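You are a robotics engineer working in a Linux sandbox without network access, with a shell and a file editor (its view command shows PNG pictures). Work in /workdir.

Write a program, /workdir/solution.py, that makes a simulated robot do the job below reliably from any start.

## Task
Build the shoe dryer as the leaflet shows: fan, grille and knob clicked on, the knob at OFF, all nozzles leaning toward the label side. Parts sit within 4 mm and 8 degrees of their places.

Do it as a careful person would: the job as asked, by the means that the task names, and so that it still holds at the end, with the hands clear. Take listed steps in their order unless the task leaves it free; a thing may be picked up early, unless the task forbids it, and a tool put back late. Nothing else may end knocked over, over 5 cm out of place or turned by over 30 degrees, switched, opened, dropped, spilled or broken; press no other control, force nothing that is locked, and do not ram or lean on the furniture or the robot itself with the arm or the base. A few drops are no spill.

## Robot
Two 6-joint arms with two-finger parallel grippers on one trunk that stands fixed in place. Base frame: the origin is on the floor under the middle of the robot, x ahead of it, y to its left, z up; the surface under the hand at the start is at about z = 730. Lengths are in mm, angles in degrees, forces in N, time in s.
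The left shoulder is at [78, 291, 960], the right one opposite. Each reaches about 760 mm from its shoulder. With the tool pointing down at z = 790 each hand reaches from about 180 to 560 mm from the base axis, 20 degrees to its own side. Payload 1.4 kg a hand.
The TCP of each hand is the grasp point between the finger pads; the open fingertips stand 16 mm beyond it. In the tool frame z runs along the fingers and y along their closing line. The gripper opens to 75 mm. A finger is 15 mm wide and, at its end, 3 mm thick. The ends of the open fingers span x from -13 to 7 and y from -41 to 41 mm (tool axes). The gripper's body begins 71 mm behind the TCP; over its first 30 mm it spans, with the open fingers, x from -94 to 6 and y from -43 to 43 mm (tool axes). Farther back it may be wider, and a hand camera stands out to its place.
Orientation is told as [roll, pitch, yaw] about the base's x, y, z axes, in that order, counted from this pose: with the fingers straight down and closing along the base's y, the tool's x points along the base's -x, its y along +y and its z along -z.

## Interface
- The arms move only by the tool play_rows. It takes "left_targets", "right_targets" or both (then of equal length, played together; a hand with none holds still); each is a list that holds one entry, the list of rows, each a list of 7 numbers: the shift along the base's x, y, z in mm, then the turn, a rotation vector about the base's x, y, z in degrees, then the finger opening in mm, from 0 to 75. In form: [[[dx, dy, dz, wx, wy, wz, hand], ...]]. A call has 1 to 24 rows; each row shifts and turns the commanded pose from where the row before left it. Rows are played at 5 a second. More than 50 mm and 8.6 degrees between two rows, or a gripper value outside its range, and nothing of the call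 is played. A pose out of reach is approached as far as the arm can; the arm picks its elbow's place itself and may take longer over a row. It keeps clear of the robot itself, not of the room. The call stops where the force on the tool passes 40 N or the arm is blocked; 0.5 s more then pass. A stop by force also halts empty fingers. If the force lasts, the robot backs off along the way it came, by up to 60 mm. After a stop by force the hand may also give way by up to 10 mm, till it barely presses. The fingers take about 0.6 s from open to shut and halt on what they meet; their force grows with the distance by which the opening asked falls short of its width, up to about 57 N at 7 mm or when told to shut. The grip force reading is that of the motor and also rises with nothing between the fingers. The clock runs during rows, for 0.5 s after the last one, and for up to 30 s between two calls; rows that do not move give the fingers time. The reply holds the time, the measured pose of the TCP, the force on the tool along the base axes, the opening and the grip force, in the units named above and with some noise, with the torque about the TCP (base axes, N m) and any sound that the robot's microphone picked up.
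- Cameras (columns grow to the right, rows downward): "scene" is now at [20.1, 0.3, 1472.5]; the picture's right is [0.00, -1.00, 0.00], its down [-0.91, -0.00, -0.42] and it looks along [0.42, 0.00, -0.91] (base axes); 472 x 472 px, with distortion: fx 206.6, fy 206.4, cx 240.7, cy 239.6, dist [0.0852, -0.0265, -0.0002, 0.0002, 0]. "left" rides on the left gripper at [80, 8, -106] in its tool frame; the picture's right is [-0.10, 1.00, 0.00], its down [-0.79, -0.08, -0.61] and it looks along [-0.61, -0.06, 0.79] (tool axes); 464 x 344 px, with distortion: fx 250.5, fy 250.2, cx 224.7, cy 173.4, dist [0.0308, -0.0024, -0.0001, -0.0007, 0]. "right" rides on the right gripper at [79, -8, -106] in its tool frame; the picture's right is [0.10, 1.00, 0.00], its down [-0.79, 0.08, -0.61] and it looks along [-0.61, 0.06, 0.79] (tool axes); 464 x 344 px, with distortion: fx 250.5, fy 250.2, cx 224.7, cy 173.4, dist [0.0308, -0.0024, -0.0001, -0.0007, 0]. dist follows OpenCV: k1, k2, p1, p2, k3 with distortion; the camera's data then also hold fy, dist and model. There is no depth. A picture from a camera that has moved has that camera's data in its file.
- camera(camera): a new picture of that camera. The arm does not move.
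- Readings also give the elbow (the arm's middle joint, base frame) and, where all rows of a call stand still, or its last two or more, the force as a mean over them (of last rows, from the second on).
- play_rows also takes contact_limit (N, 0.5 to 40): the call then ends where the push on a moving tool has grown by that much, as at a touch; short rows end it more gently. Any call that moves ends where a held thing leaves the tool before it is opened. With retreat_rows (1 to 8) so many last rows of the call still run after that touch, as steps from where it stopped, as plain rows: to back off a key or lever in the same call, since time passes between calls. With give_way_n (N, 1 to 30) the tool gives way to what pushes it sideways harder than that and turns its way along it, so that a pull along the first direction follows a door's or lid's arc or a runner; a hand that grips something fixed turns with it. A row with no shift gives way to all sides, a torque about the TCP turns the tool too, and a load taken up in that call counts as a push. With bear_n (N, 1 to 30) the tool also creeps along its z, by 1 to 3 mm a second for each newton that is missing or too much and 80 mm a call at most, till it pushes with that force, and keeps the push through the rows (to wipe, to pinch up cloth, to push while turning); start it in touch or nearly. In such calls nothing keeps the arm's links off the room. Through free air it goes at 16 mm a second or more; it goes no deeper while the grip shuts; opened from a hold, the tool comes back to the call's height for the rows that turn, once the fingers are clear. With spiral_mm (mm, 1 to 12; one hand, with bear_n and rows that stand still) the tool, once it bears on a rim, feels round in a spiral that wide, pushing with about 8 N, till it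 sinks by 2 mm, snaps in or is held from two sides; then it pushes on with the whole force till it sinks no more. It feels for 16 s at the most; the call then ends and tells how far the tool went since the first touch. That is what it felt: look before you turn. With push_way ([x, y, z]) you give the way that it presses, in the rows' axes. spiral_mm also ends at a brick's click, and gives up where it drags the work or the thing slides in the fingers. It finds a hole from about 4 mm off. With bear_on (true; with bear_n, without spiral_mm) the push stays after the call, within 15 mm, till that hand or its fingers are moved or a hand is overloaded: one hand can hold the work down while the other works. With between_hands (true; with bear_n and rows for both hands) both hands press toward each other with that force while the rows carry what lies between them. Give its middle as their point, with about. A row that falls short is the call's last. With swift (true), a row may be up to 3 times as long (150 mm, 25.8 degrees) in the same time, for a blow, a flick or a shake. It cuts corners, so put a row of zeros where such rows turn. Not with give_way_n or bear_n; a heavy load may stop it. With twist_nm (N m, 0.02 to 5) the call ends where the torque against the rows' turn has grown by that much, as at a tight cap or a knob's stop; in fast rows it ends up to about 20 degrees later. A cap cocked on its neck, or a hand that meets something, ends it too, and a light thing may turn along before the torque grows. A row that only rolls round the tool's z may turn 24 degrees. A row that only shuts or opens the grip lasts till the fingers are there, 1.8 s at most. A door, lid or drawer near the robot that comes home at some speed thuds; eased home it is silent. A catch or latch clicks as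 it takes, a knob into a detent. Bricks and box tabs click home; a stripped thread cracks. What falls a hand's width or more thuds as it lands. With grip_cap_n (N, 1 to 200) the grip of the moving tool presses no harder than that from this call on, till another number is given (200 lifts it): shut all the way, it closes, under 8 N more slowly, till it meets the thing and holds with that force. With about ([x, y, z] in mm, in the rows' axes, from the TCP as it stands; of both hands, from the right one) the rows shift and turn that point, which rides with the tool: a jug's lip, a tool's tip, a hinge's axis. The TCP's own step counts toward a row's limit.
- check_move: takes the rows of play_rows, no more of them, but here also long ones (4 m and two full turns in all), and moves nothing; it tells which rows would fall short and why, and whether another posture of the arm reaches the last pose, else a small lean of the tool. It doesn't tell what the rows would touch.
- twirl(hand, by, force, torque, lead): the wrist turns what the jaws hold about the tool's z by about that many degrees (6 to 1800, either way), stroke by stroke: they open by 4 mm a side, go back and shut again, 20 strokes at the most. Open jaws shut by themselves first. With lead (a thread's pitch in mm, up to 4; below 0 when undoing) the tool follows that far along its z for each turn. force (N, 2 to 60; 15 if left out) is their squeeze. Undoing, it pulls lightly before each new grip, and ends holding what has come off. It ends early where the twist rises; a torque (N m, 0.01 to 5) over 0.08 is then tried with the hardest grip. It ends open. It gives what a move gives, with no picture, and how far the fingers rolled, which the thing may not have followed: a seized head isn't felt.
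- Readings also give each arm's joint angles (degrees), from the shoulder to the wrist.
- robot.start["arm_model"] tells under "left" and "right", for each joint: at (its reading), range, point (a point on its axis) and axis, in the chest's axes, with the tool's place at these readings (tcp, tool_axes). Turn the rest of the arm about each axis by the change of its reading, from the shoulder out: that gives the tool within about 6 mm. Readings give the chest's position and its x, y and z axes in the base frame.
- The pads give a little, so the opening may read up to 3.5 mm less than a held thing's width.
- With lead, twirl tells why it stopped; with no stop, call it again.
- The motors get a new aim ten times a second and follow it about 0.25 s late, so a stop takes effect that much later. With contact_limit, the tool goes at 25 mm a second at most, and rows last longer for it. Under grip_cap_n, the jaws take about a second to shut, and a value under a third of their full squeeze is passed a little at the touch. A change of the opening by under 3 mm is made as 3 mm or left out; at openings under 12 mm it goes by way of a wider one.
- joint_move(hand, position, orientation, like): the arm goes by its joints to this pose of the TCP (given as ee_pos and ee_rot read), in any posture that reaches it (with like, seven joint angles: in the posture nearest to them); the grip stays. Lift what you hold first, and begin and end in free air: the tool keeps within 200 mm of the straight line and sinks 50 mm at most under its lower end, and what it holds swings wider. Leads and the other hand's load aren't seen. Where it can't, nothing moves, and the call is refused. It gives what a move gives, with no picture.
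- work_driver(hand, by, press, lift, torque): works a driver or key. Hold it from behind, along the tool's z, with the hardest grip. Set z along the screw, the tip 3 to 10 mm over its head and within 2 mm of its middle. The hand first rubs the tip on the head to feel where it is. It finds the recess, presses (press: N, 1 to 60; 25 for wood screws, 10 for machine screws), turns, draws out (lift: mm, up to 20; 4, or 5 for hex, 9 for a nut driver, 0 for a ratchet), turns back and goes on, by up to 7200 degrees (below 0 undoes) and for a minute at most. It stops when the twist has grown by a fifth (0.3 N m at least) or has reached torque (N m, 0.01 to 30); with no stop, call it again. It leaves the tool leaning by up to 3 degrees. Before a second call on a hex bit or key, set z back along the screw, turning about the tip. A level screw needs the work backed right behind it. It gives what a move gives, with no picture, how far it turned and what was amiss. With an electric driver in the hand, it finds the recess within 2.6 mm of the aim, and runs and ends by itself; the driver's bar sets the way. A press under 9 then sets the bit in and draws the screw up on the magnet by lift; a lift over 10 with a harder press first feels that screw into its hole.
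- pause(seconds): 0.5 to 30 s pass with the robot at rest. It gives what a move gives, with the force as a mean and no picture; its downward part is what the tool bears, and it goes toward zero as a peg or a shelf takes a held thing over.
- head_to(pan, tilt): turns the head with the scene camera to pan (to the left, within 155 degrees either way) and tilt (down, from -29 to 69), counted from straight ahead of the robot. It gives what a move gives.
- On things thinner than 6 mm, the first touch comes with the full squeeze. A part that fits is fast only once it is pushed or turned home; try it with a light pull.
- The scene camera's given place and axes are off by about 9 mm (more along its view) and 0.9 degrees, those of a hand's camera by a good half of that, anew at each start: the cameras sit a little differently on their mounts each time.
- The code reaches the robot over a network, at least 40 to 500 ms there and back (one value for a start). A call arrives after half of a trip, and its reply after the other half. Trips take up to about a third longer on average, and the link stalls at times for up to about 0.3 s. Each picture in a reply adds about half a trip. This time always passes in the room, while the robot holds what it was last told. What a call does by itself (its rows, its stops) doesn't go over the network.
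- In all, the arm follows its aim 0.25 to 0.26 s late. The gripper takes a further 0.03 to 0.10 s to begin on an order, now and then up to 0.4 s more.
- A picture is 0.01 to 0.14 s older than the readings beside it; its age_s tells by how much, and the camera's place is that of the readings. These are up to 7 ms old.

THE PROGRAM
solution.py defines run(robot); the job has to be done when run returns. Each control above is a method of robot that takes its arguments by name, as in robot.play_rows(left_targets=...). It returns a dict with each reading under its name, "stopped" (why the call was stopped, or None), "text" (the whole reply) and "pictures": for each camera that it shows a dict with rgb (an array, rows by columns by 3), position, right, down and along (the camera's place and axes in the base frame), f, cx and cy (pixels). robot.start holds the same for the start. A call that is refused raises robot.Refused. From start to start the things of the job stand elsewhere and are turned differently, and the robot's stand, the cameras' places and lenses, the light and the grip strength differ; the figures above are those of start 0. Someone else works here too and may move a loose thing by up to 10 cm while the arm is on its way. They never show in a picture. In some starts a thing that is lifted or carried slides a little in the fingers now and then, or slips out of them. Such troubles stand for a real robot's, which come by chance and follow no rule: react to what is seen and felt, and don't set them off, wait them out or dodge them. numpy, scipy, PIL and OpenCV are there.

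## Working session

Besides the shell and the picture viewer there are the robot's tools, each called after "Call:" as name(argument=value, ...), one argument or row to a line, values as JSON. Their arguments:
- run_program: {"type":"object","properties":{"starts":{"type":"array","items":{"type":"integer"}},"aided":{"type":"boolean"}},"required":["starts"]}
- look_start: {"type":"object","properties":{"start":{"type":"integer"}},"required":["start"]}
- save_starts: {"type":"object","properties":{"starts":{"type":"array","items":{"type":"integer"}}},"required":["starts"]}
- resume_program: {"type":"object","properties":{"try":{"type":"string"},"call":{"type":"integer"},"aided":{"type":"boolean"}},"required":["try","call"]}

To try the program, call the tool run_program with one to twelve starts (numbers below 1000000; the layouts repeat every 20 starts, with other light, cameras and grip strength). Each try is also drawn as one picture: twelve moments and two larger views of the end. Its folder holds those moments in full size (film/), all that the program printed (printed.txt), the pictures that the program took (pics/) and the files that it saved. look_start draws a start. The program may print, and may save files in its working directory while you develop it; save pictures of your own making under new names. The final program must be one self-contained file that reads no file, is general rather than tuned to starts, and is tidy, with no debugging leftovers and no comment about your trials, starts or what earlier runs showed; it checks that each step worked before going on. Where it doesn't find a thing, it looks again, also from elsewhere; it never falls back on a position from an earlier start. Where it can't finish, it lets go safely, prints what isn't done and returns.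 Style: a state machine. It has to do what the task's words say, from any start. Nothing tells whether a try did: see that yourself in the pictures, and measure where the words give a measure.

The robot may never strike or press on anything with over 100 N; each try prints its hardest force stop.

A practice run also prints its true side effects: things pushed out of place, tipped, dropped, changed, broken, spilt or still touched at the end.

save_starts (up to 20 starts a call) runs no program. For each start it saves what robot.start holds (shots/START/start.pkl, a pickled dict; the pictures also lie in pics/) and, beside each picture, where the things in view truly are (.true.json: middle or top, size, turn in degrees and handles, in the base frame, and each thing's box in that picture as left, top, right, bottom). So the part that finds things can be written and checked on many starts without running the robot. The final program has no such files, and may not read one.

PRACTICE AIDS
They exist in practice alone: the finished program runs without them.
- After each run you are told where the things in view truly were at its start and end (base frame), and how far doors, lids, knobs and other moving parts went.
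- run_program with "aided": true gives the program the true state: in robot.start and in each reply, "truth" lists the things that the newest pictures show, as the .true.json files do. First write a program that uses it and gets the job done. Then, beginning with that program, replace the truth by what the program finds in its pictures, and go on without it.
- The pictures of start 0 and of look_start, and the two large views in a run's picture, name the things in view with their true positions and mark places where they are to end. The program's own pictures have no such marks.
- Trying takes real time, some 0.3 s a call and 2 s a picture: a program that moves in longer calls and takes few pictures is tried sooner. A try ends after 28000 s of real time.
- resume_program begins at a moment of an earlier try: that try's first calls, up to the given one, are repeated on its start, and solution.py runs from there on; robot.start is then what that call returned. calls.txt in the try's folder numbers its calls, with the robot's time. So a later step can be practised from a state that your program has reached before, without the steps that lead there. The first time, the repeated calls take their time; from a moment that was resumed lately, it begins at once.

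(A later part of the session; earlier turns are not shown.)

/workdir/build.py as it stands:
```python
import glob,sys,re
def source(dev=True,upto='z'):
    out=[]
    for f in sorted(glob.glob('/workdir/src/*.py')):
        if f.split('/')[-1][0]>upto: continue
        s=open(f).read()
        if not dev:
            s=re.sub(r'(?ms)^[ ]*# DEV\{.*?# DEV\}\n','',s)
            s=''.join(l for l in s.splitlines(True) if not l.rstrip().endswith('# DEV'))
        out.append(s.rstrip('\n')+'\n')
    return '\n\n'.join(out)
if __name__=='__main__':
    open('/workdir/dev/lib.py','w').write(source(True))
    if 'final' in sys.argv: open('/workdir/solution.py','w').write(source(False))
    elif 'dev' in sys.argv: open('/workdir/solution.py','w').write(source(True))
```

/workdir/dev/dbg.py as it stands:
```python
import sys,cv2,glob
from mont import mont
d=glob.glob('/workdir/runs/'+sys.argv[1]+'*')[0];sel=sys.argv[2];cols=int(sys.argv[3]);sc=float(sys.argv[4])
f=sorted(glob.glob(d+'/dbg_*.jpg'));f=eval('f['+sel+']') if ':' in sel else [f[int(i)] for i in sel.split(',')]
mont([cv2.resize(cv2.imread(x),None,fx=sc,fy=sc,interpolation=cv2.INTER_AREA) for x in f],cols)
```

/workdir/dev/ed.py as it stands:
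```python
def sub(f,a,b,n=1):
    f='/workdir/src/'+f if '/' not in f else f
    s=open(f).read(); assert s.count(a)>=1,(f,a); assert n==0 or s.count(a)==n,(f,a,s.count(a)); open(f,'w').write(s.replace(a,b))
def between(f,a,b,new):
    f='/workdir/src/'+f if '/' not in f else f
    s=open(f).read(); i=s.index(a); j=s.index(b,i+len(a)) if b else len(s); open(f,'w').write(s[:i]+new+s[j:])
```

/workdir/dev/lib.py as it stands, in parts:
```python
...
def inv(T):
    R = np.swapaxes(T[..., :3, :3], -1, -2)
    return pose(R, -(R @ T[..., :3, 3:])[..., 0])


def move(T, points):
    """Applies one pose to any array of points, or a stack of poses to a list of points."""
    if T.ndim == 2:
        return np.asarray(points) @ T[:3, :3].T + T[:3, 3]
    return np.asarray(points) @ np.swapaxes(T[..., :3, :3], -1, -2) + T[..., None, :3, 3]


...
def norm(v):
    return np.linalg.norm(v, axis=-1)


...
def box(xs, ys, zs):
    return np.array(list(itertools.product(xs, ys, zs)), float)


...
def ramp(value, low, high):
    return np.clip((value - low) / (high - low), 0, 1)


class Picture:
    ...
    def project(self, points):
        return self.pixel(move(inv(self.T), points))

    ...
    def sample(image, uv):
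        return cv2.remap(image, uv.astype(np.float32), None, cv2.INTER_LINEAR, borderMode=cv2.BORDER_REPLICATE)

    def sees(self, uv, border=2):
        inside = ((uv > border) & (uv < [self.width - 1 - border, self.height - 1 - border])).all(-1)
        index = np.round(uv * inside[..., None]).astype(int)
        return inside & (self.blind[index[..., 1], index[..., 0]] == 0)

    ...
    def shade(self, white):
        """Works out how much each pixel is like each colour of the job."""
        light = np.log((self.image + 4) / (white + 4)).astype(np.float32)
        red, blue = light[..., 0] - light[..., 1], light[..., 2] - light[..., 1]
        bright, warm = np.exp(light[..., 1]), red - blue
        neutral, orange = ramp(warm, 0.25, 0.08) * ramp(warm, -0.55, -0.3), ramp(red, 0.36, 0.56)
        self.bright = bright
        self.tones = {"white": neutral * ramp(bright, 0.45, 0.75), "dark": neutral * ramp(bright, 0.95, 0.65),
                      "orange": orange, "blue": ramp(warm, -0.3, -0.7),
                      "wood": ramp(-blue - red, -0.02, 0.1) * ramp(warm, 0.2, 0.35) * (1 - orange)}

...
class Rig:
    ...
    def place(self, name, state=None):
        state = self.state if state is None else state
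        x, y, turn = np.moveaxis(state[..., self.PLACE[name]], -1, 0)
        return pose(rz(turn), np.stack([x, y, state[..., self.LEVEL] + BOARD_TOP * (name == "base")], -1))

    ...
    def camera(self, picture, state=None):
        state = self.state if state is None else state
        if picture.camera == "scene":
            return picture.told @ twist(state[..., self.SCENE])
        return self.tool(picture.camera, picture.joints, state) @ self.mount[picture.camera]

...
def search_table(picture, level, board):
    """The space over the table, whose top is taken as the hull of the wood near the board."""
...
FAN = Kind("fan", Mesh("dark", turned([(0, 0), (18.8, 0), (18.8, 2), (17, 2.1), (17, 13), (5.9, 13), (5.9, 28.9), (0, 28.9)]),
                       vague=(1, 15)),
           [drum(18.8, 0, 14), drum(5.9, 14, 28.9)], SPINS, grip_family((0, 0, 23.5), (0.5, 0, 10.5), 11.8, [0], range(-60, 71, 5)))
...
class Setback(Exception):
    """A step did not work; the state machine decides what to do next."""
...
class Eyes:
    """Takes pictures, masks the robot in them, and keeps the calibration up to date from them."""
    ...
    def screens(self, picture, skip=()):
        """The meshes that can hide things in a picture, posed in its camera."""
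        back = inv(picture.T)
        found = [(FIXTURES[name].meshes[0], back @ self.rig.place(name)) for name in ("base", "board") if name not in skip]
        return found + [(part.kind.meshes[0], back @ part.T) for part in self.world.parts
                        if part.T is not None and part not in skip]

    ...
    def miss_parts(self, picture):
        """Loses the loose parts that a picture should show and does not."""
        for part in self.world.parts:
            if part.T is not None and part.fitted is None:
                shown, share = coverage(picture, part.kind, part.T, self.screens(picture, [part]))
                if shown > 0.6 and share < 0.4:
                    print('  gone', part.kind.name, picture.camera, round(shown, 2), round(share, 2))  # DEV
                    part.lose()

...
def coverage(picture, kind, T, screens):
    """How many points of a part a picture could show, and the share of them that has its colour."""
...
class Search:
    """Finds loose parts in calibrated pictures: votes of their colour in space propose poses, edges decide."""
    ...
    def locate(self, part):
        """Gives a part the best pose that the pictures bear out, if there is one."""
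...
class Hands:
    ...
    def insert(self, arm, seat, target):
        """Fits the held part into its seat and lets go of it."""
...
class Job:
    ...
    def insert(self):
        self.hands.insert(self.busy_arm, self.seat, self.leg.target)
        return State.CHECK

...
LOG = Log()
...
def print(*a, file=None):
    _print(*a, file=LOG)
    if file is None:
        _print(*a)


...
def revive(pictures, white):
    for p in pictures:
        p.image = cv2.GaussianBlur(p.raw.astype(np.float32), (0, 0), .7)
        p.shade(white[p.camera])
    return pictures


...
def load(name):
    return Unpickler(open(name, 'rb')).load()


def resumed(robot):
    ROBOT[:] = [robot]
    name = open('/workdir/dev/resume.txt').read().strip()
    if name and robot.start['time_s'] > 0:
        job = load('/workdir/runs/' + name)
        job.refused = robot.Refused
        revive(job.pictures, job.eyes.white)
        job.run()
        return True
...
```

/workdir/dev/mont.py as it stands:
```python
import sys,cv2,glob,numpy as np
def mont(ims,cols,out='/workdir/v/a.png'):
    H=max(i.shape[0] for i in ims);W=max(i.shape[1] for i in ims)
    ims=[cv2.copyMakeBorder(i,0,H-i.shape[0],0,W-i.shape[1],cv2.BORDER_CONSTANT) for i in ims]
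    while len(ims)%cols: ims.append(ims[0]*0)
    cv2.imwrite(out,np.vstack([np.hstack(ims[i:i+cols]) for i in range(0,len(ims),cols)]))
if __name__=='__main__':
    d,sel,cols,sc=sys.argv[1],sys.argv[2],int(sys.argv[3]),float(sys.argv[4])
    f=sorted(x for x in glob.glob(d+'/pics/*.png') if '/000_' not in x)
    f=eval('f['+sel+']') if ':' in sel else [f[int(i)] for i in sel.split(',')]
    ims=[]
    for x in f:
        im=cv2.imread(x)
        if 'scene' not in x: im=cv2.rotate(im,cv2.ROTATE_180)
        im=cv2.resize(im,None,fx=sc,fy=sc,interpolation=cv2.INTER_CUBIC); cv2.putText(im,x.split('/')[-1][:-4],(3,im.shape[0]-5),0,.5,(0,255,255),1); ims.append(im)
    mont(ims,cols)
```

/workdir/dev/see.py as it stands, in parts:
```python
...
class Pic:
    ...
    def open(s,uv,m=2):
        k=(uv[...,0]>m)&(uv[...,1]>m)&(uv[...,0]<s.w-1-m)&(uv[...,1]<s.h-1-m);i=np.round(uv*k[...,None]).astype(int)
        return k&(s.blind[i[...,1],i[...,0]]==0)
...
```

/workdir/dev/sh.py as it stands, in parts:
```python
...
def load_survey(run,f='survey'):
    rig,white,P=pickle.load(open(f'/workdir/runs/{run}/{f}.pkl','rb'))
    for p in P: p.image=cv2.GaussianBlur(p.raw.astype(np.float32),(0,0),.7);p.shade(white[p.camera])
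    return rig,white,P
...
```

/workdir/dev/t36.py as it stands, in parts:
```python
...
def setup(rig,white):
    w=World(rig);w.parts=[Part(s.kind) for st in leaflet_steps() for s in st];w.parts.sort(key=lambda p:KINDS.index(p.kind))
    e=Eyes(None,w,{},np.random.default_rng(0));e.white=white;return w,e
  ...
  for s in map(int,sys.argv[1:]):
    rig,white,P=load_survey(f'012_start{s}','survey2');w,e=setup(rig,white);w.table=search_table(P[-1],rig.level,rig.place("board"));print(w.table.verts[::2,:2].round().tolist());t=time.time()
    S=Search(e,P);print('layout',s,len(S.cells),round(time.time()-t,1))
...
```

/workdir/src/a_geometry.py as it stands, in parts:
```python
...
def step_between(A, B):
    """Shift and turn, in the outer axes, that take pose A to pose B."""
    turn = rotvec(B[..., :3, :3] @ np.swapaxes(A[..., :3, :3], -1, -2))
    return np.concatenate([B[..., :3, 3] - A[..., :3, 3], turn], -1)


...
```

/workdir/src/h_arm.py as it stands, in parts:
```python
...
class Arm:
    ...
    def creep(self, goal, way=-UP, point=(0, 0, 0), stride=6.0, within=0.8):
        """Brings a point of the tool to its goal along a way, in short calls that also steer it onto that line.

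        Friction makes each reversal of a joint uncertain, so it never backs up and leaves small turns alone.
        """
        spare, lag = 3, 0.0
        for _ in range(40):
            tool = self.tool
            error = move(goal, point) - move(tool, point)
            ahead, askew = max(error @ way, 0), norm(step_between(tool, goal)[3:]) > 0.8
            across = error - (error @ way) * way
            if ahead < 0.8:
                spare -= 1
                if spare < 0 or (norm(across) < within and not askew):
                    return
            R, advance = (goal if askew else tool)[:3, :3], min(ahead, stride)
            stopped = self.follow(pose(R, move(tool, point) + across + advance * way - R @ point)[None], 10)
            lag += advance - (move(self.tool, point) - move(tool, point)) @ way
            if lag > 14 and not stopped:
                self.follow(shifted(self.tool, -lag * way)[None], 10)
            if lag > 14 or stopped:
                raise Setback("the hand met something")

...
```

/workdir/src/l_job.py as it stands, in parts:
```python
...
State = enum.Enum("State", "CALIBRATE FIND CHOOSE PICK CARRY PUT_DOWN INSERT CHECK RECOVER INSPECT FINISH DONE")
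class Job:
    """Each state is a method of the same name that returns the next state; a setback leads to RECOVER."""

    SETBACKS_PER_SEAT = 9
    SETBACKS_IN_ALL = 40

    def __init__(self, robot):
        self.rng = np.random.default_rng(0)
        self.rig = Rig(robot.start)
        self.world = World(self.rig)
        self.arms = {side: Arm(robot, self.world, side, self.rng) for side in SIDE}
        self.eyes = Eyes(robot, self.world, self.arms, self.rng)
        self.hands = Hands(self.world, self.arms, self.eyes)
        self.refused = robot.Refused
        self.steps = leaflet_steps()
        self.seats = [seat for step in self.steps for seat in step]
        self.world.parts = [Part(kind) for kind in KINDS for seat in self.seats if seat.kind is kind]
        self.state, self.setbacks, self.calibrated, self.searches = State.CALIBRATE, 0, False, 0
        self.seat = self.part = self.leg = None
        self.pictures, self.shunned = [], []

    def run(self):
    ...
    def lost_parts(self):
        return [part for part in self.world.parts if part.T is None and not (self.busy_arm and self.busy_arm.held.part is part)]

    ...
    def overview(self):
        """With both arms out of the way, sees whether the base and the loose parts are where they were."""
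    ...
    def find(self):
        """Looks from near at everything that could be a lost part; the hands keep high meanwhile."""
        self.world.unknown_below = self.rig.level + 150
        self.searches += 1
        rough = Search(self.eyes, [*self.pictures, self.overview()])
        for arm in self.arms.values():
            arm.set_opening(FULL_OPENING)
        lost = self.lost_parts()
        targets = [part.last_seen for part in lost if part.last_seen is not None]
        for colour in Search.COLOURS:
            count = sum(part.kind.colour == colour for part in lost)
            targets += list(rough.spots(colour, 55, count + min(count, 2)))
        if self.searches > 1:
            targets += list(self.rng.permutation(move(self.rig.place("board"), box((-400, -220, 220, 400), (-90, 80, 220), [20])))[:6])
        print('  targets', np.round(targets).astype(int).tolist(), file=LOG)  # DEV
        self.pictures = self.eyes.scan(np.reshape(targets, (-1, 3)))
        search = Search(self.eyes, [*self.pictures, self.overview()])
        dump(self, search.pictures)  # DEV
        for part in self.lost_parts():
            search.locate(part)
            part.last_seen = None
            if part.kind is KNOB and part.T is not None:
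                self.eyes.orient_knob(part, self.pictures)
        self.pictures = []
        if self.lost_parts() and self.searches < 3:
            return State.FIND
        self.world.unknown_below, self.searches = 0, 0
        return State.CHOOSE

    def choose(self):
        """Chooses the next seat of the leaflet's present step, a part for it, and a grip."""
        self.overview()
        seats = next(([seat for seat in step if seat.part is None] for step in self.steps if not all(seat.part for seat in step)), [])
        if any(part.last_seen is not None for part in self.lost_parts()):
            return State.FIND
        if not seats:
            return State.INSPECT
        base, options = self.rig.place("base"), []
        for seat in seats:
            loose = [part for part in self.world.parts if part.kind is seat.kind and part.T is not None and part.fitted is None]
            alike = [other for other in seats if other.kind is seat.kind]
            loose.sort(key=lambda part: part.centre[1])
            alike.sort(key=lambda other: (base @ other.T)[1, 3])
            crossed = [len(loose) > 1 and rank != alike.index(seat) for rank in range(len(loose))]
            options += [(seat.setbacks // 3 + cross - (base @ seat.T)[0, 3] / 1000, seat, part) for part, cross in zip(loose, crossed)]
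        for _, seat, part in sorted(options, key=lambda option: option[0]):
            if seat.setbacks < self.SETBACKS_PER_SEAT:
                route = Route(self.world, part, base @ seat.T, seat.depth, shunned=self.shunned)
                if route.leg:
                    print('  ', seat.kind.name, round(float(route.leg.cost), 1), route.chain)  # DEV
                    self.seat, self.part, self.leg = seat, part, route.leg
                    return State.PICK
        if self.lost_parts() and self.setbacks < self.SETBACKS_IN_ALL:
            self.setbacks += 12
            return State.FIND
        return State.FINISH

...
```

```bash
cd /workdir; cat dev/t22.py | head -40; cat > dev/t40.py <<'E'
from t36 import *
from mont import mont
import lib
w,white,P=lib.load('/workdir/runs/031_start11/'+sys.argv[1]); revive(P,white)
e=Eyes(None,w,{},np.random.default_rng(0));e.white=white
S=Search(e,P)
for p in w.parts:
    if p.T is None: S.locate(p)
ims=[]
for p in w.parts:
    row=[]
    for pic in P:
        sh,share=coverage(pic,p.kind,p.T,e.screens(pic,[p]))
        if sh>.5:
            row.append((pic.camera[0],round(float(share),2)))
            if p.kind is FAN or (pic.camera=='scene' and p.kind.colour=='dark'):
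                uv=pic.project(p.centre);r=int(pic.focal[0]*40/norm(pic.T[:3,3]-p.centre))+3
                u,v=np.round(uv).astype(int)
                a=cv2.getRectSubPix(pic.raw[...,::-1].copy(),(2*r,2*r),(float(u),float(v)));b=cv2.getRectSubPix(pic.tones['dark'],(2*r,2*r),(float(u),float(v)))
                b=cv2.cvtColor((b*255).astype(np.uint8),cv2.COLOR_GRAY2BGR)
                ims.append(np.vstack([cv2.resize(x,(200,200),interpolation=cv2.INTER_CUBIC) for x in (a,b)]))
    print(p.kind.name,row)
mont(ims,6)
E
cd dev; ls ../runs/031_start11/find*; time python3 t40.py find141.pkl
```

```text
from t14 import *
import time
KN={'black fan rotor':FAN,'blue air filter':FILTER,'grey fan grille':GRILLE,'black timer knob':KNOB,'short air tube':SHORT_TUBE,'long air tube':LONG_TUBE,'small orange nozzle':SMALL_NOZZLE,'large orange nozzle':LARGE_NOZZLE}
def fake(s):
    rig=Rig(pickle.load(open(f'/workdir/shots/{s%20}/start.pkl','rb')));w=World(rig);w.unknown_below=0;th=truth(s)
    for t in th:
        for n in ('base','board'):
            if n in t['name']: rig.put(n,[*t['centre'][:2],t['yaw']])
    rig.put('leaflet',[rig.place('board')[0,3]+260,rig.place('board')[1,3],0])
    for t in th:
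        if t['name'] in KN:
            k=KN[t['name']];p=Part(k);r=min(k.rests,key=lambda r:abs(angle_between(r[:3,2],UP)-t['tilt']));T=pose(rz(t['yaw']))@r
            T=shifted(T,t['centre']-move(T,k.centre));v=move(T,k.verts);T[2,3]+=(w.ground(v)-v[:,2]).max();p.T=T;p.tilt=t['tilt'];w.parts.append(p)
    return w
if __name__=='__main__':
  for s in map(int,sys.argv[1:]):
    w=fake(s);B=w.rig.place('base');print('layout',s)
    for step in leaflet_steps():
        for seat in step:
            c=[p for p in w.parts if p.kind is seat.kind and not p.seat]
            if not c: continue
            p=min(c,key=lambda p:abs(p.centre[1]-(B@seat.T)[1,3]));t=time.time();r=Route(w,p,B@seat.T,seat.depth)
            if r.leg is None or r.leg.cost>7 or len(sys.argv)<3: print('  ',seat.kind.name,p.tilt,None if r.leg is None else (round(float(r.leg.cost),1),r.chain),round(time.time()-t,1))
            p.T=B@seat.T;p.seat=seat
../runs/031_start11/find1017.pkl
../runs/031_start11/find1035.pkl
../runs/031_start11/find1053.pkl
../runs/031_start11/find1073.pkl
../runs/031_start11/find141.pkl
../runs/031_start11/find175.pkl
../runs/031_start11/find226.pkl
../runs/031_start11/find256.pkl
../runs/031_start11/find319.pkl
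../runs/031_start11/find343.pkl
../runs/031_start11/find405.pkl
../runs/031_start11/find436.pkl
../runs/031_start11/find465.pkl
../runs/031_start11/find483.pkl
../runs/031_start11/find503.pkl
../runs/031_start11/find568.pkl
../runs/031_start11/find586.pkl
../runs/031_start11/find614.pkl
../runs/031_start11/find669.pkl
../runs/031_start11/find695.pkl
../runs/031_start11/find730.pkl
../runs/031_start11/find778.pkl
../runs/031_start11/find788.pkl
../runs/031_start11/find847.pkl
../runs/031_start11/find867.pkl
../runs/031_start11/find913.pkl
../runs/031_start11/find932.pkl
../runs/031_start11/find951.pkl
../runs/031_start11/find969.pkl
../runs/031_start11/find987.pkl
long tube [('r', 0.98), ('r', 0.92), ('r', 0.94), ('s', 0.79)]
long tube [('l', 0.99), ('l', 0.96), ('l', 0.98), ('r', 0.91), ('r', 0.9), ('s', 0.89)]
short tube [('l', 0.89), ('l', 0.99), ('l', 0.95), ('r', 0.97), ('s', 0.96)]
short tube [('r', 0.88), ('r', 0.95), ('r', 0.89), ('s', 0.75)]
grille [('l', 1.0), ('l', 0.98), ('r', 0.99), ('r', 1.0), ('r', 1.0), ('r', 1.0), ('r', 1.0), ('r', 0.98), ('s', 1.0)]
fan [('r', 0.77), ('l', 0.74), ('l', 0.76), ('r', 0.43), ('r', 0.52), ('r', 0.29), ('s', 0.36)]
knob [('r', 0.93), ('l', 0.86), ('r', 0.86), ('r', 0.99), ('r', 0.9), ('r', 0.98), ('r', 0.92), ('r', 0.9), ('r', 0.82), ('s', 0.79)]
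large nozzle [('r', 0.94), ('l', 0.98), ('l', 0.96), ('l', 0.94), ('l', 0.95), ('r', 0.96), ('s', 0.94)]
large nozzle [('r', 0.99), ('r', 0.98), ('r', 0.99), ('r', 0.9), ('s', 0.95)]
small nozzle [('l', 0.99), ('l', 0.98), ('l', 0.99), ('l', 0.95), ('l', 0.98), ('r', 0.99), ('r', 0.99), ('r', 0.9), ('s', 0.97)]
small nozzle [('r', 0.98), ('r', 1.0), ('r', 0.98), ('r', 0.98), ('r', 0.98), ('r', 0.98), ('s', 0.91)]
filter [('l', 1.0), ('l', 1.0), ('r', 0.99), ('r', 0.94), ('s', 0.94)]
real	0m22.316s
user	0m22.830s
sys	0m1.209s
```

View /workdir/v/a.png

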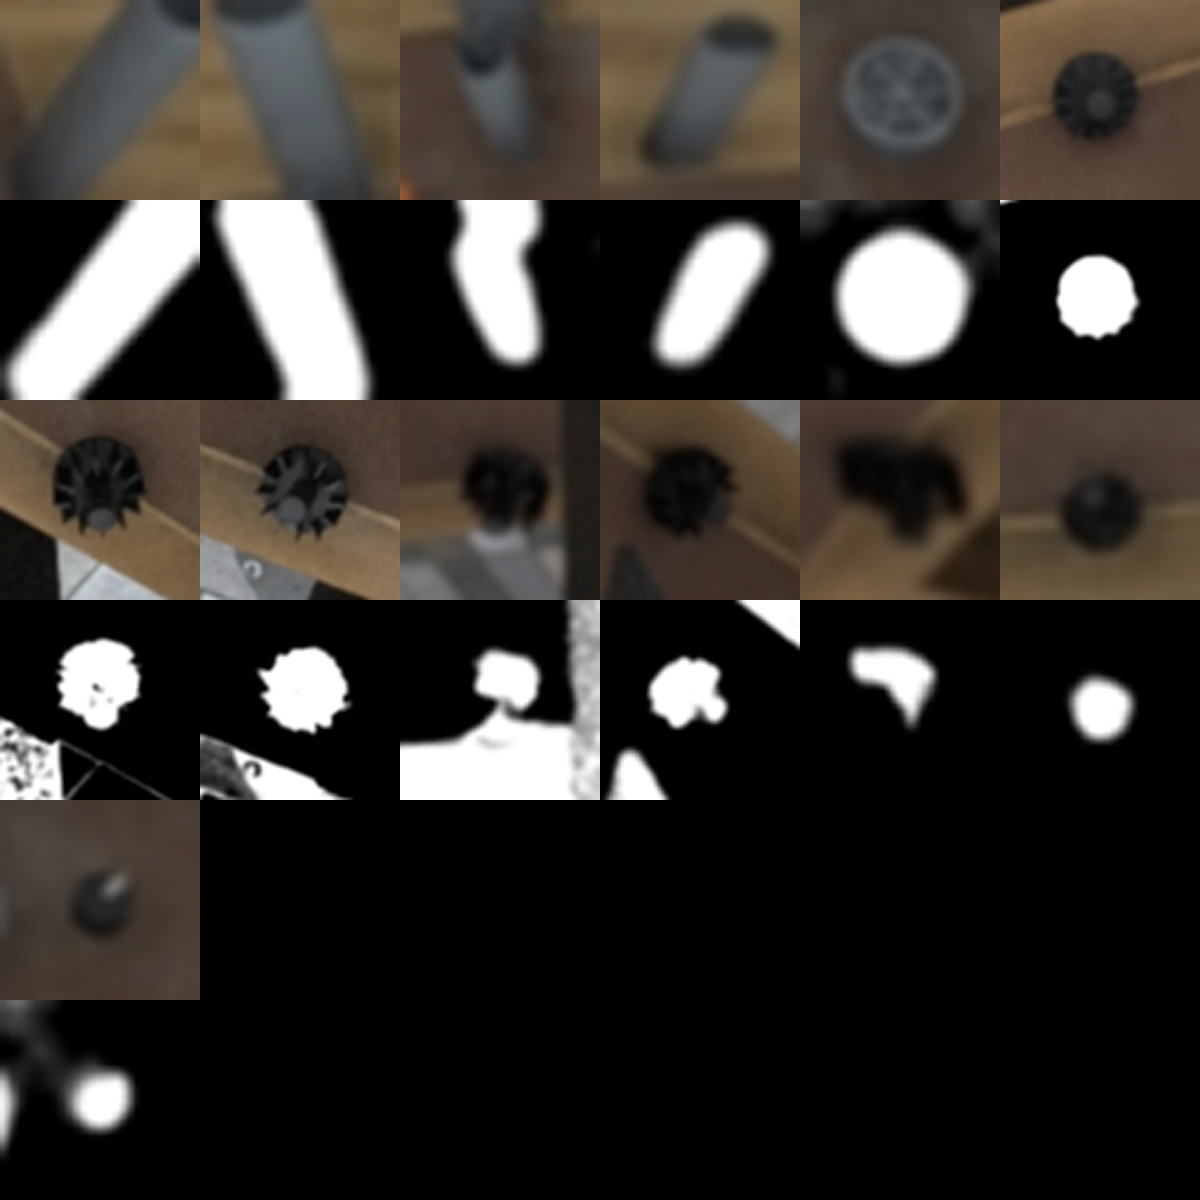

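```bash
cd /workdir; cat > dev/t41.py <<'E'
from t36 import *
from mont import mont
import lib
w,white,P=lib.load('/workdir/runs/031_start11/find141.pkl'); revive(P,white)
e=Eyes(None,w,{},np.random.default_rng(0));e.white=white
print(white)
def rep(w,e,P):
  S=Search(e,P)
  for p in w.parts:
    if p.T is None: S.locate(p)
  fan=[p for p in w.parts if p.kind is FAN][0]
  mat=move(w.rig.place('board'),box(np.arange(-380,381,8),np.arange(-130,131,8),[10]))
  for pic in P:
    uv=pic.project(mat);ok=pic.sees(uv)&(move(inv(pic.T),mat)[:,2]>20)
    b=pic.sample(pic.bright,uv[None])[0][ok];d=pic.sample(pic.tones['dark'],uv[None])[0][ok]
    out=[pic.camera[0],np.percentile(b[d<.1],[.2,1,5,50]).round(2) if (d<.1).sum()>10 else None]
    if fan.T is not None and coverage(pic,FAN,fan.T,e.screens(pic,[fan]))[0]>.5:
        uv=pic.project(move(fan.T,FAN.skin));out.append(np.percentile(pic.sample(pic.bright,uv[None])[0],[10,50,75,90]).round(2))
        print(*out)
rep(w,e,P)
for s in (3,16,19):
    rig,white,P=load_survey(f'012_start{s}','survey2');w,e=setup(rig,white);w.table=search_table(P[-1],rig.level,rig.place("board"));print(s,white);rep(w,e,P)
E
cd dev; time python3 t41.py
```

```text
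{'scene': array([189.63, 195.13, 191.04], dtype=float32), 'left': array([176.21, 176.89, 169.62], dtype=float32), 'right': array([195.07, 191.23, 185.9 ], dtype=float32)}
r [0.19 0.22 0.26 0.38] [0.16 0.22 0.25 0.27]
l [0.16 0.24 0.34 0.42] [0.08 0.17 0.26 0.4 ]
l [0.19 0.21 0.25 0.36] [0.11 0.26 0.37 0.45]
r [0.1  0.13 0.19 0.32] [0.07 0.1  0.14 0.18]
r [0.16 0.18 0.23 0.29] [0.06 0.1  0.14 0.18]
r [0.08 0.1  0.16 0.31] [0.06 0.09 0.14 0.16]
s [0.23 0.25 0.29 0.35] [0.14 0.18 0.2  0.22]
3 {'scene': array([190.69, 189.51, 178.59], dtype=float32), 'left': array([195.87, 185.2 , 167.56], dtype=float32), 'right': array([158.51, 154.63, 142.66], dtype=float32)}
l [0.18 0.19 0.22 0.33] [0.12 0.21 0.23 0.24]
l [0.2  0.21 0.26 0.4 ] [0.12 0.18 0.23 0.26]
l [0.12 0.17 0.27 0.41] [0.08 0.19 0.31 0.41]
r [0.17 0.21 0.27 0.4 ] [0.08 0.11 0.16 0.2 ]
s [0.2  0.26 0.3  0.36] [0.1  0.16 0.2  0.23]
16 {'scene': array([169.69, 163.75, 150.64], dtype=float32), 'left': array([149.92, 147.63, 134.31], dtype=float32), 'right': array([174.17, 172.92, 160.15], dtype=float32)}
l [0.15 0.17 0.23 0.32] [0.07 0.11 0.17 0.2 ]
l [0.12 0.14 0.21 0.35] [0.07 0.11 0.2  0.24]
l [0.06 0.07 0.15 0.37] [0.09 0.17 0.29 0.4 ]
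l [0.16 0.18 0.24 0.35] [0.06 0.09 0.12 0.19]
l [0.16 0.24 0.27 0.36] [0.08 0.12 0.17 0.26]
l [0.15 0.19 0.24 0.33] [0.07 0.11 0.17 0.22]
l [0.09 0.16 0.28 0.35] [0.07 0.11 0.18 0.24]
l [0.08 0.1  0.23 0.4 ] [0.11 0.19 0.28 0.32]
r [0.18 0.23 0.3  1.01] [0.06 0.09 0.14 0.2 ]
r [0.07 0.09 0.18 0.34] [0.05 0.08 0.1  0.14]
r [0.06 0.08 0.16 0.31] [0.05 0.09 0.11 0.15]
r [0.06 0.09 0.17 0.35] [0.05 0.08 0.1  0.13]
r [0.05 0.08 0.14 0.3 ] [0.05 0.08 0.11 0.16]
r [0.1  0.15 0.24 0.36] [0.06 0.1  0.13 0.17]
s [0.14 0.21 0.25 0.33] [0.1  0.14 0.17 0.2 ]
19 {'scene': array([166.48, 168.96, 167.3 ], dtype=float32), 'left': array([160.55, 163.72, 161.57], dtype=float32), 'right': array([166.07, 165.43, 162.68], dtype=float32)}
real	1m26.137s
user	1m33.541s
sys	0m2.158s
```

```bash
cd /workdir; cat > /tmp/e.py <<'E'
import sys; sys.path.insert(0,'/workdir/dev')
from ed import *
sub('d_vision.py','''        neutral, orange = ramp(warm, 0.25, 0.08) * ramp(warm, -0.55, -0.3), ramp(red, 0.36, 0.56)
''','''        tint = warm * ramp(bright, 0.02, 0.33)
        neutral, orange = ramp(tint, 0.25, 0.08) * ramp(tint, -0.55, -0.3), ramp(red, 0.36, 0.56)
''')
sub('i_eyes.py','if shown > 0.6 and share < 0.4:','if shown > 0.6 and share < 0.25:')
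E
python3 /tmp/e.py; python3 build.py dev; cd dev; time python3 t40.py find141.pkl; grep -n "^def\|^class" t14.py sh.py; sed -i 's/if file is None:\n        _print/XX/' lib.py; python3 - <<'E'
import lib
print(lib.LOG)
E
```

```text
long tube [('r', 0.99), ('r', 0.95), ('r', 0.96), ('s', 0.78)]
long tube [('l', 0.99), ('l', 0.96), ('l', 0.98), ('r', 0.95), ('r', 0.92), ('s', 0.89)]
short tube [('l', 0.99), ('l', 1.0), ('l', 0.99), ('r', 0.99), ('s', 0.97)]
short tube [('r', 0.96), ('r', 0.96), ('r', 0.93), ('s', 0.76)]
grille [('l', 1.0), ('l', 0.99), ('r', 1.0), ('r', 1.0), ('r', 1.0), ('r', 1.0), ('r', 1.0), ('r', 1.0), ('r', 1.0), ('s', 1.0)]
fan [('r', 0.91), ('l', 0.89), ('l', 0.85), ('r', 0.89), ('r', 0.91), ('r', 0.81), ('s', 0.71)]
knob [('r', 0.98), ('l', 0.98), ('r', 1.0), ('r', 0.99), ('r', 1.0), ('r', 1.0), ('r', 0.99), ('r', 0.99), ('r', 1.0), ('s', 0.93)]
large nozzle [('r', 0.94), ('l', 0.98), ('l', 0.96), ('l', 0.94), ('l', 0.96), ('r', 0.96), ('s', 0.94)]
large nozzle [('r', 0.99), ('r', 0.98), ('r', 0.99), ('r', 0.9), ('s', 0.95)]
small nozzle [('l', 0.99), ('l', 0.98), ('l', 0.99), ('l', 0.95), ('l', 0.98), ('r', 0.99), ('r', 0.99), ('r', 0.9), ('s', 0.97)]
small nozzle [('r', 0.98), ('r', 1.0), ('r', 0.98), ('r', 0.98), ('r', 0.98), ('r', 0.98), ('s', 0.91)]
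filter [('l', 0.99), ('l', 1.0), ('r', 0.99), ('r', 0.92), ('s', 0.94)]
t14.py:2:def truth(s):
t14.py:8:def about(c):
sh.py:6:def draw(pic,items,sc=2,crop=None,gamma=.7,step=3):
sh.py:15:def shape_ba(build,par,free,groups,colour=None,reaches=(6,5,4,3,3,2.5,2,2,2,2),sig=3,slack=1.,rslack=.15,select=None,pose_sd=(5,5,5,3,3,3),quiet=False):
sh.py:43:def shown(mesh,g,idx=None,**kw): return [draw(p,[(mesh,twist(s)@f@g['T'])],**kw) for i,((p,f),s) in enumerate(zip(g['views'],g['slip'])) if idx is None or i in idx]
sh.py:44:def load_survey(run,f='survey'):
sh.py:48:def hitdraw(pic,items,sc=1.5,others=()):
sh.py:55:def tonedraw(p):
<lib.Log object at 0x7f56dccd63c0>
real	0m20.821s
user	0m20.952s
sys	0m0.882s
```

View /workdir/v/a.png

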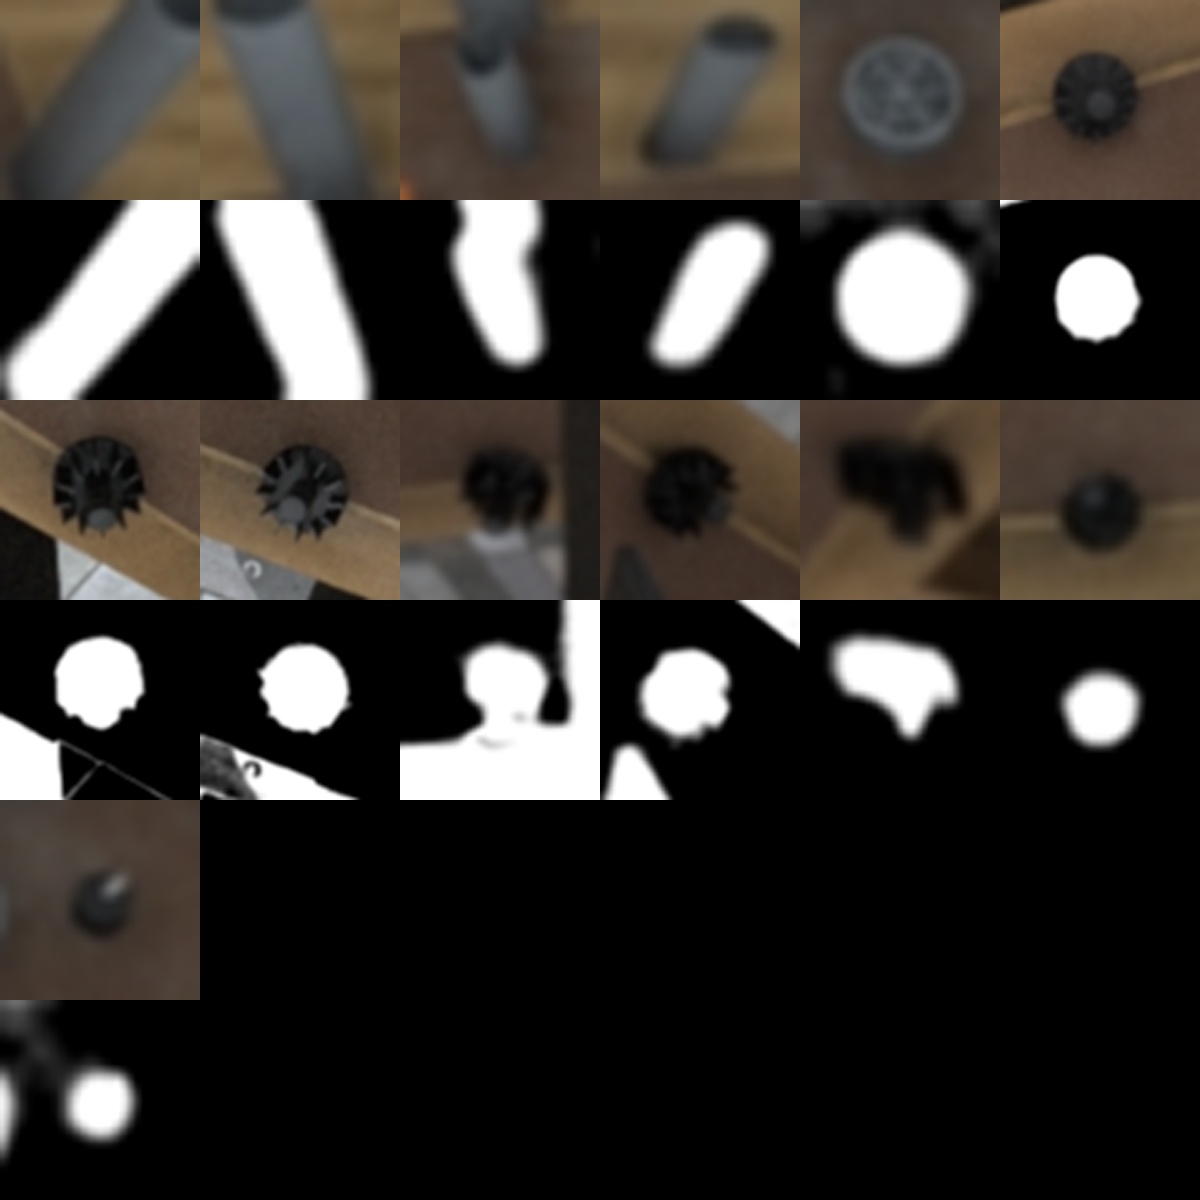

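```bash
cd /workdir; cat > /tmp/e.py <<'E'
import sys; sys.path.insert(0,'/workdir/dev')
from ed import *
sub('i_eyes.py','if shown > 0.6 and share < 0.25:','if shown > 0.6 and share < 0.3:')
sub('l_job.py','''        self.overview()
        seats = next(''','''        self.leg = None
        self.overview()
        seats = next(''')
sub('l_job.py','''        if any(part.last_seen is not None for part in self.lost_parts()):
            return State.FIND
        if not seats:''','''        if any(part.last_seen is not None for part in self.lost_parts()):
            raise Setback("a part is no longer where it was")
        if not seats:''')
sub('l_job.py','''    SETBACKS_IN_ALL = 40
''','''    SETBACKS_IN_ALL = 40
    SETBACKS_IN_ALL = int(open('/workdir/dev/setbacks.txt').read())  # DEV
''')
E
python3 /tmp/e.py; echo 8 > dev/setbacks.txt; python3 build.py dev; echo 031_start11/state141.pkl > dev/resume.txt
```

```text
(no output)
```

Call:
resume_program(
  try="031_start11",
  call=141,
)

```text
start 11: the program crashed; ended at 364 s after 26 calls; force stops 0; side effects: none; picture: runs/032_start11/film.png
truly, at the start (base frame, mm): white dryer base middle [485.0, -80.0, 775.0], turned -90.0 degrees; blue air filter middle [290.0, -41.0, 747.0], turned 175.0 degrees; short air tube middle [511.0, 158.0, 777.0], turned 15.0 degrees; small orange nozzle middle [444.0, 215.0, 771.0], turned -12.0 degrees; short air tube middle [606.0, -441.0, 767.0], turned 87.0 degrees; small orange nozzle middle [465.0, -299.0, 751.0], turned 66.0 degrees; long air tube middle [588.0, 167.0, 805.0], turned -92.0 degrees; large orange nozzle middle [409.0, 340.0, 770.0], turned 29.0 degrees; long air tube middle [487.0, -489.0, 805.0], turned -13.0 degrees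; large orange nozzle middle [482.0, -375.0, 754.0], turned 98.0 degrees; black fan rotor middle [273.0, 87.0, 754.0], turned -137.0 degrees; grey fan grille middle [330.0, -132.0, 749.0], turned -90.0 degrees; black timer knob middle [330.0, -207.0, 748.0], turned -140.0 degrees; brown work board middle [430.0, -80.0, 744.0], turned -90.0 degrees
truly, at the end (base frame, mm): white dryer base middle [485.0, -80.0, 775.0], turned -90.0 degrees; blue air filter middle [290.0, -41.0, 747.0], turned 175.0 degrees; short air tube middle [511.0, 158.0, 777.0], turned 15.0 degrees; small orange nozzle middle [444.0, 215.0, 771.0], turned -12.0 degrees; short air tube middle [606.0, -441.0, 767.0], turned 87.0 degrees; small orange nozzle middle [465.0, -299.0, 751.0], turned 66.0 degrees; long air tube middle [588.0, 167.0, 805.0], turned -92.0 degrees; large orange nozzle middle [409.0, 340.0, 770.0], turned 29.0 degrees; long air tube middle [487.0, -489.0, 805.0], turned -13.0 degrees; large orange nozzle middle [482.0, -375.0, 754.0], turned 98.0 degrees; black fan rotor middle [273.0, 87.0, 754.0], turned -137.0 degrees; grey fan grille middle [330.0, -132.0, 749.0], turned -90.0 degrees; black timer knob middle [330.0, -207.0, 748.0], turned -140.0 degrees
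   fan 1.3 [('right', [279.0, 90.0, 741.0], 20), ('right', [452.0, -47.0, 770.0], 20)]
PICK: the hand met something
Traceback (most recent call last):
  File "solution.py", line 2359, in run
    if resumed(robot): return  # DEV
       ~~~~~~~^^^^^^^
  File "solution.py", line 2492, in resumed
    job.run()
    ~~~~~~~^^
  File "solution.py", line 2182, in run
    self.state = getattr(self, self.state.name.lower())()
                 ~~~~~~~~~~~~~~~~~~~~~~~~~~~~~~~~~~~~~~^^
  File "solution.py", line 2279, in choose
    route = Route(self.world, part, base @ seat.T, seat.depth, shunned=self.shunned)
  File "solution.py", line 1853, in __init__
    step = step_between(self.places[:, None, None] @ self.handles, tool)
  File "solution.py", line 82, in step_between
    turn = rotvec(B[..., :3, :3] @ np.swapaxes(A[..., :3, :3], -1, -2))
  File "solution.py", line 31, in rotvec
    return np.degrees(Rotation.from_matrix(matrix).as_rotvec())
                      ~~~~~~~~~~~~~~~~~~~~^^^^^^^^
  File "scipy/spatial/transform/_rotation.pyx", line 1128, in scipy.spatial.transform._rotation.Rotation.from_matrix
ValueError: Expected `matrix` to have shape (3, 3) or (N, 3, 3), got (2, 24, 13, 3, 3)
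```

```bash
cd /workdir; cat runs/032_start11/log.txt; sed -n 15,100p src/a_geometry.py; python3 dev/dbg.py 032 : 2 0.7
```

```text
141 CHOOSE 319.5
   fan 1.3 [('right', [279.0, 90.0, 741.0], 20), ('right', [452.0, -47.0, 770.0], 20)]
142 PICK 319.5
    refit fan True 34 0.74 [ 0.3  0.3 -0.8  0.5 -0.6 -0.2]
    shot 000 fan
PICK: the hand met something
164 RECOVER 356.9
164 CHOOSE 356.9
import numpy as np
from scipy import ndimage
from scipy.interpolate import CubicSpline
from scipy.spatial import ConvexHull, Delaunay
from scipy.spatial.transform import Rotation

# ---------------------------------------------------------------- rigid geometry

UP = np.array([0.0, 0.0, 1.0])


def rotm(vector):
    return Rotation.from_rotvec(np.radians(vector)).as_matrix()


def rotvec(matrix):
    return np.degrees(Rotation.from_matrix(matrix).as_rotvec())


def axis_turn(axis, angle):
    """Rotation matrices about a coordinate axis, for one angle or an array of them."""
    angle = np.radians(angle)
    i, j = (axis + 1) % 3, (axis + 2) % 3
    R = np.zeros(np.shape(angle) + (3, 3))
    R[..., axis, axis] = 1
    R[..., i, i] = R[..., j, j] = np.cos(angle)
    R[..., j, i] = np.sin(angle)
    R[..., i, j] = -R[..., j, i]
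    return R


rx, ry, rz = (functools.partial(axis_turn, axis) for axis in range(3))


def pose(R=np.eye(3), p=(0.0, 0.0, 0.0)):
    T = np.zeros(np.broadcast_shapes(np.shape(R)[:-2], np.shape(p)[:-1]) + (4, 4))
    T[..., :3, :3], T[..., :3, 3], T[..., 3, 3] = R, p, 1
    return T


def inv(T):
    R = np.swapaxes(T[..., :3, :3], -1, -2)
    return pose(R, -(R @ T[..., :3, 3:])[..., 0])


def move(T, points):
    """Applies one pose to any array of points, or a stack of poses to a list of points."""
    if T.ndim == 2:
        return np.asarray(points) @ T[:3, :3].T + T[:3, 3]
    return np.asarray(points) @ np.swapaxes(T[..., :3, :3], -1, -2) + T[..., None, :3, 3]


def shifted(T, by):
    return pose(T[..., :3, :3], T[..., :3, 3] + by)


def twist(x):
    x = np.asarray(x, float)
    return pose(rotm(x[..., 3:]), x[..., :3])


def untwist(T):
    return np.concatenate([T[..., :3, 3], rotvec(T[..., :3, :3])], -1)


def step_between(A, B):
    """Shift and turn, in the outer axes, that take pose A to pose B."""
    turn = rotvec(B[..., :3, :3] @ np.swapaxes(A[..., :3, :3], -1, -2))
    return np.concatenate([B[..., :3, 3] - A[..., :3, 3], turn], -1)


def stepped(T, step):
    step = np.asarray(step, float)
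    return pose(rotm(step[..., 3:]) @ T[..., :3, :3], T[..., :3, 3] + step[..., :3])


def norm(v):
    return np.linalg.norm(v, axis=-1)


def unit(v):
    return v / (norm(v)[..., None] + 1e-12)


def dot(a, b):
    return np.einsum("...i,...i->...", a, b)
```

View /workdir/v/a.png

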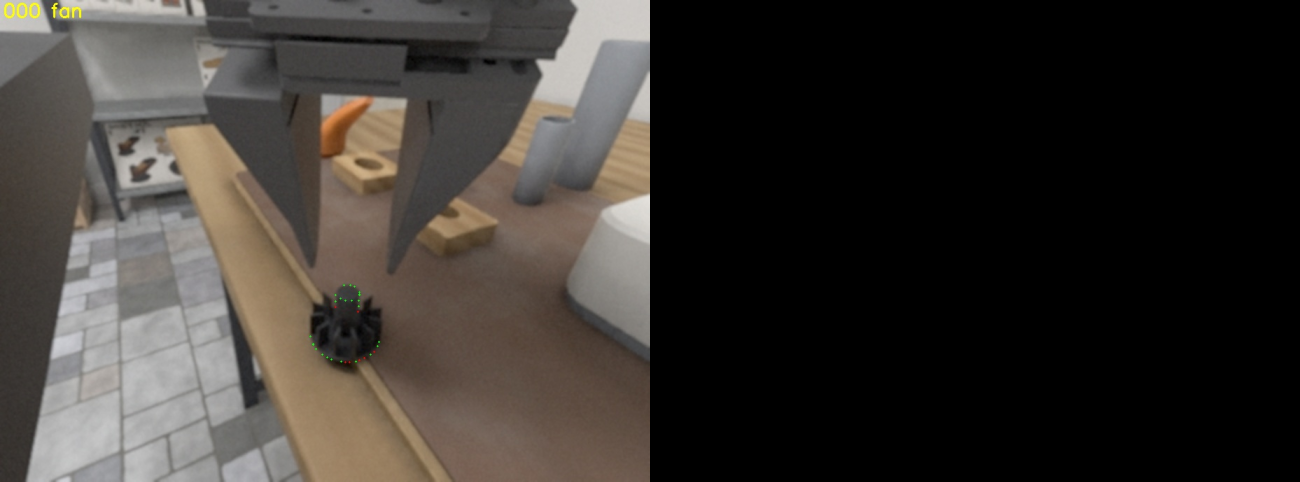

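```bash
cd /workdir; tail -27 runs/032_start11/calls.txt | cut -c1-260; ls runs/032_start11
```

```text
141 320.0 s camera
142 320.7 s camera
143 323.3 s play_rows
144 327.7 s play_rows
145 329.5 s play_rows
146 330.0 s camera
147 331.8 s play_rows
148 333.2 s play_rows
149 334.6 s play_rows
150 336.0 s play_rows
151 337.4 s play_rows
152 338.8 s play_rows
153 340.2 s play_rows
154 341.5 s play_rows
155 342.9 s play_rows
156 344.4 s play_rows
157 345.8 s play_rows
158 347.5 s play_rows
159 349.3 s play_rows
160 350.9 s play_rows
161 352.4 s play_rows
162 354.0 s play_rows
163 355.6 s play_rows
164 356.9 s play_rows
165 361.6 s play_rows
166 363.4 s play_rows
167 363.8 s camera
calls.txt
dbg_000.jpg
film
film.png
log.txt
pics
printed.txt
solution.py
state141.pkl
state164.pkl
```

```bash
cd /workdir; cat > /tmp/e.py <<'E'
import sys; sys.path.insert(0,'/workdir/dev')
from ed import *
sub('a_geometry.py','''    return np.degrees(Rotation.from_matrix(matrix).as_rotvec())''','''    return np.degrees(Rotation.from_matrix(matrix.reshape(-1, 3, 3)).as_rotvec()).reshape(matrix.shape[:-1])''')
sub('h_arm.py','''            if lag > 14 and not stopped:''','''            print('      creep', round(float(ahead), 1), across.round(1), step_between(tool, goal)[3:].round(1), round(float(lag), 1), self.force, file=LOG)  # DEV
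            if lag > 14 and not stopped:''')
E
python3 /tmp/e.py; python3 build.py dev; sed -n 100,180p src/a_geometry.py
```

```text
    return np.einsum("...i,...i->...", a, b)


def angle_between(a, b):
    return np.degrees(np.arccos(np.clip(dot(unit(a), unit(b)), -1, 1)))


def turn_onto(a, b):
    """The shortest rotation that takes direction a to direction b."""
    return rotm(unit(np.cross(a + np.array([1e-6, 2e-6, 0]), b)) * angle_between(a, b))


def heading(v):
    return np.degrees(np.arctan2(v[..., 1], v[..., 0]))


# ---------------------------------------------------------------- arm kinematics
# Joints: heading, shoulder, elbow, wrist pitch, wrist swing, tool roll.

SIDE = {"left": 1.0, "right": -1.0}
OTHER = {"left": "right", "right": "left"}
TOOL_DOWN = np.diag([-1.0, 1.0, -1.0])
UPPER_ARM = np.array([0.0, 0.0, 264.0])
FOREARM = np.array([245.0, 0.0, 60.0])
WRIST = np.array([0.0, 0.0, -74.0])
TOOL = np.array([44.0, 0.0, 166.3])
JOINT_LOW = np.array([-110.0, -60.0, 38.0, -88.0, -88.0, -118.0])
JOINT_HIGH = np.array([110.0, 118.0, 170.0, 88.0, 88.0, 118.0])


def arm_root(side):
    return np.array([60.0, 300.0 * SIDE[side], 960.0])


def arm_chain(side, q):
    """The tool's pose, the joints' places from shoulder to wrist, and the wrist swing's axis."""
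    q = np.moveaxis(np.asarray(q, float), -1, 0)
    plane = rz(q[0])
    shoulder = arm_root(side) + 20 * plane[..., 0]
    elbow = shoulder + plane @ ry(q[1]) @ UPPER_ARM
    pitch = elbow + plane @ ry(q[1] + q[2] - 90) @ FOREARM
    link = plane @ ry(q[1] + q[2] + q[3] - 180)
    swing = pitch + link @ WRIST
    R = link @ rx(q[4]) @ rz(q[5]) @ TOOL_DOWN
    return pose(R, swing + R @ TOOL), (shoulder, elbow, pitch, swing), link[..., 0]


def forward(side, q):
    return arm_chain(side, q)[0]


def inverse(side, T):
    """Joint angles for tool poses; a pose out of reach gives a straight elbow."""
    R = T[..., :3, :3]
    swing = T[..., :3, 3] - R @ TOOL - arm_root(side)
    plane = heading(swing)
    local = rz(-plane) @ R @ TOOL_DOWN
    pitch = np.degrees(np.arctan2(local[..., 0, 2], local[..., 2, 2]))
    drop = ry(pitch) @ WRIST
    out = np.hypot(swing[..., 0], swing[..., 1]) - 20 - drop[..., 0]
    up = swing[..., 2] - drop[..., 2]
    a, b = UPPER_ARM[2], norm(FOREARM)
    bend = np.arccos(np.clip((out ** 2 + up ** 2 - a * a - b * b) / (2 * a * b), -1, 1))
    shoulder = np.degrees(np.arctan2(out, up) - np.arctan2(b * np.sin(bend), a + b * np.cos(bend)))
    elbow = np.degrees(bend + np.arctan2(FOREARM[2], FOREARM[0]))
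    side_tilt = np.degrees(np.arcsin(np.clip(-local[..., 1, 2], -1, 1)))
    roll = np.degrees(np.arctan2(local[..., 1, 0], local[..., 1, 1]))
    wrist = (pitch - shoulder - elbow) % 360 - 180
    return np.stack([plane, shoulder, elbow, wrist, side_tilt, roll], -1)


def joint_room(q):
    """Degrees left to the nearest joint limit."""
    return np.minimum(q - JOINT_LOW, JOINT_HIGH - q).min(-1)


def read_pose(reply, side):
    roll, pitch, yaw = reply[side + "_ee_rot"]
    return pose(rz(yaw) @ ry(pitch) @ rx(roll) @ TOOL_DOWN, reply[side + "_ee_pos"])
```

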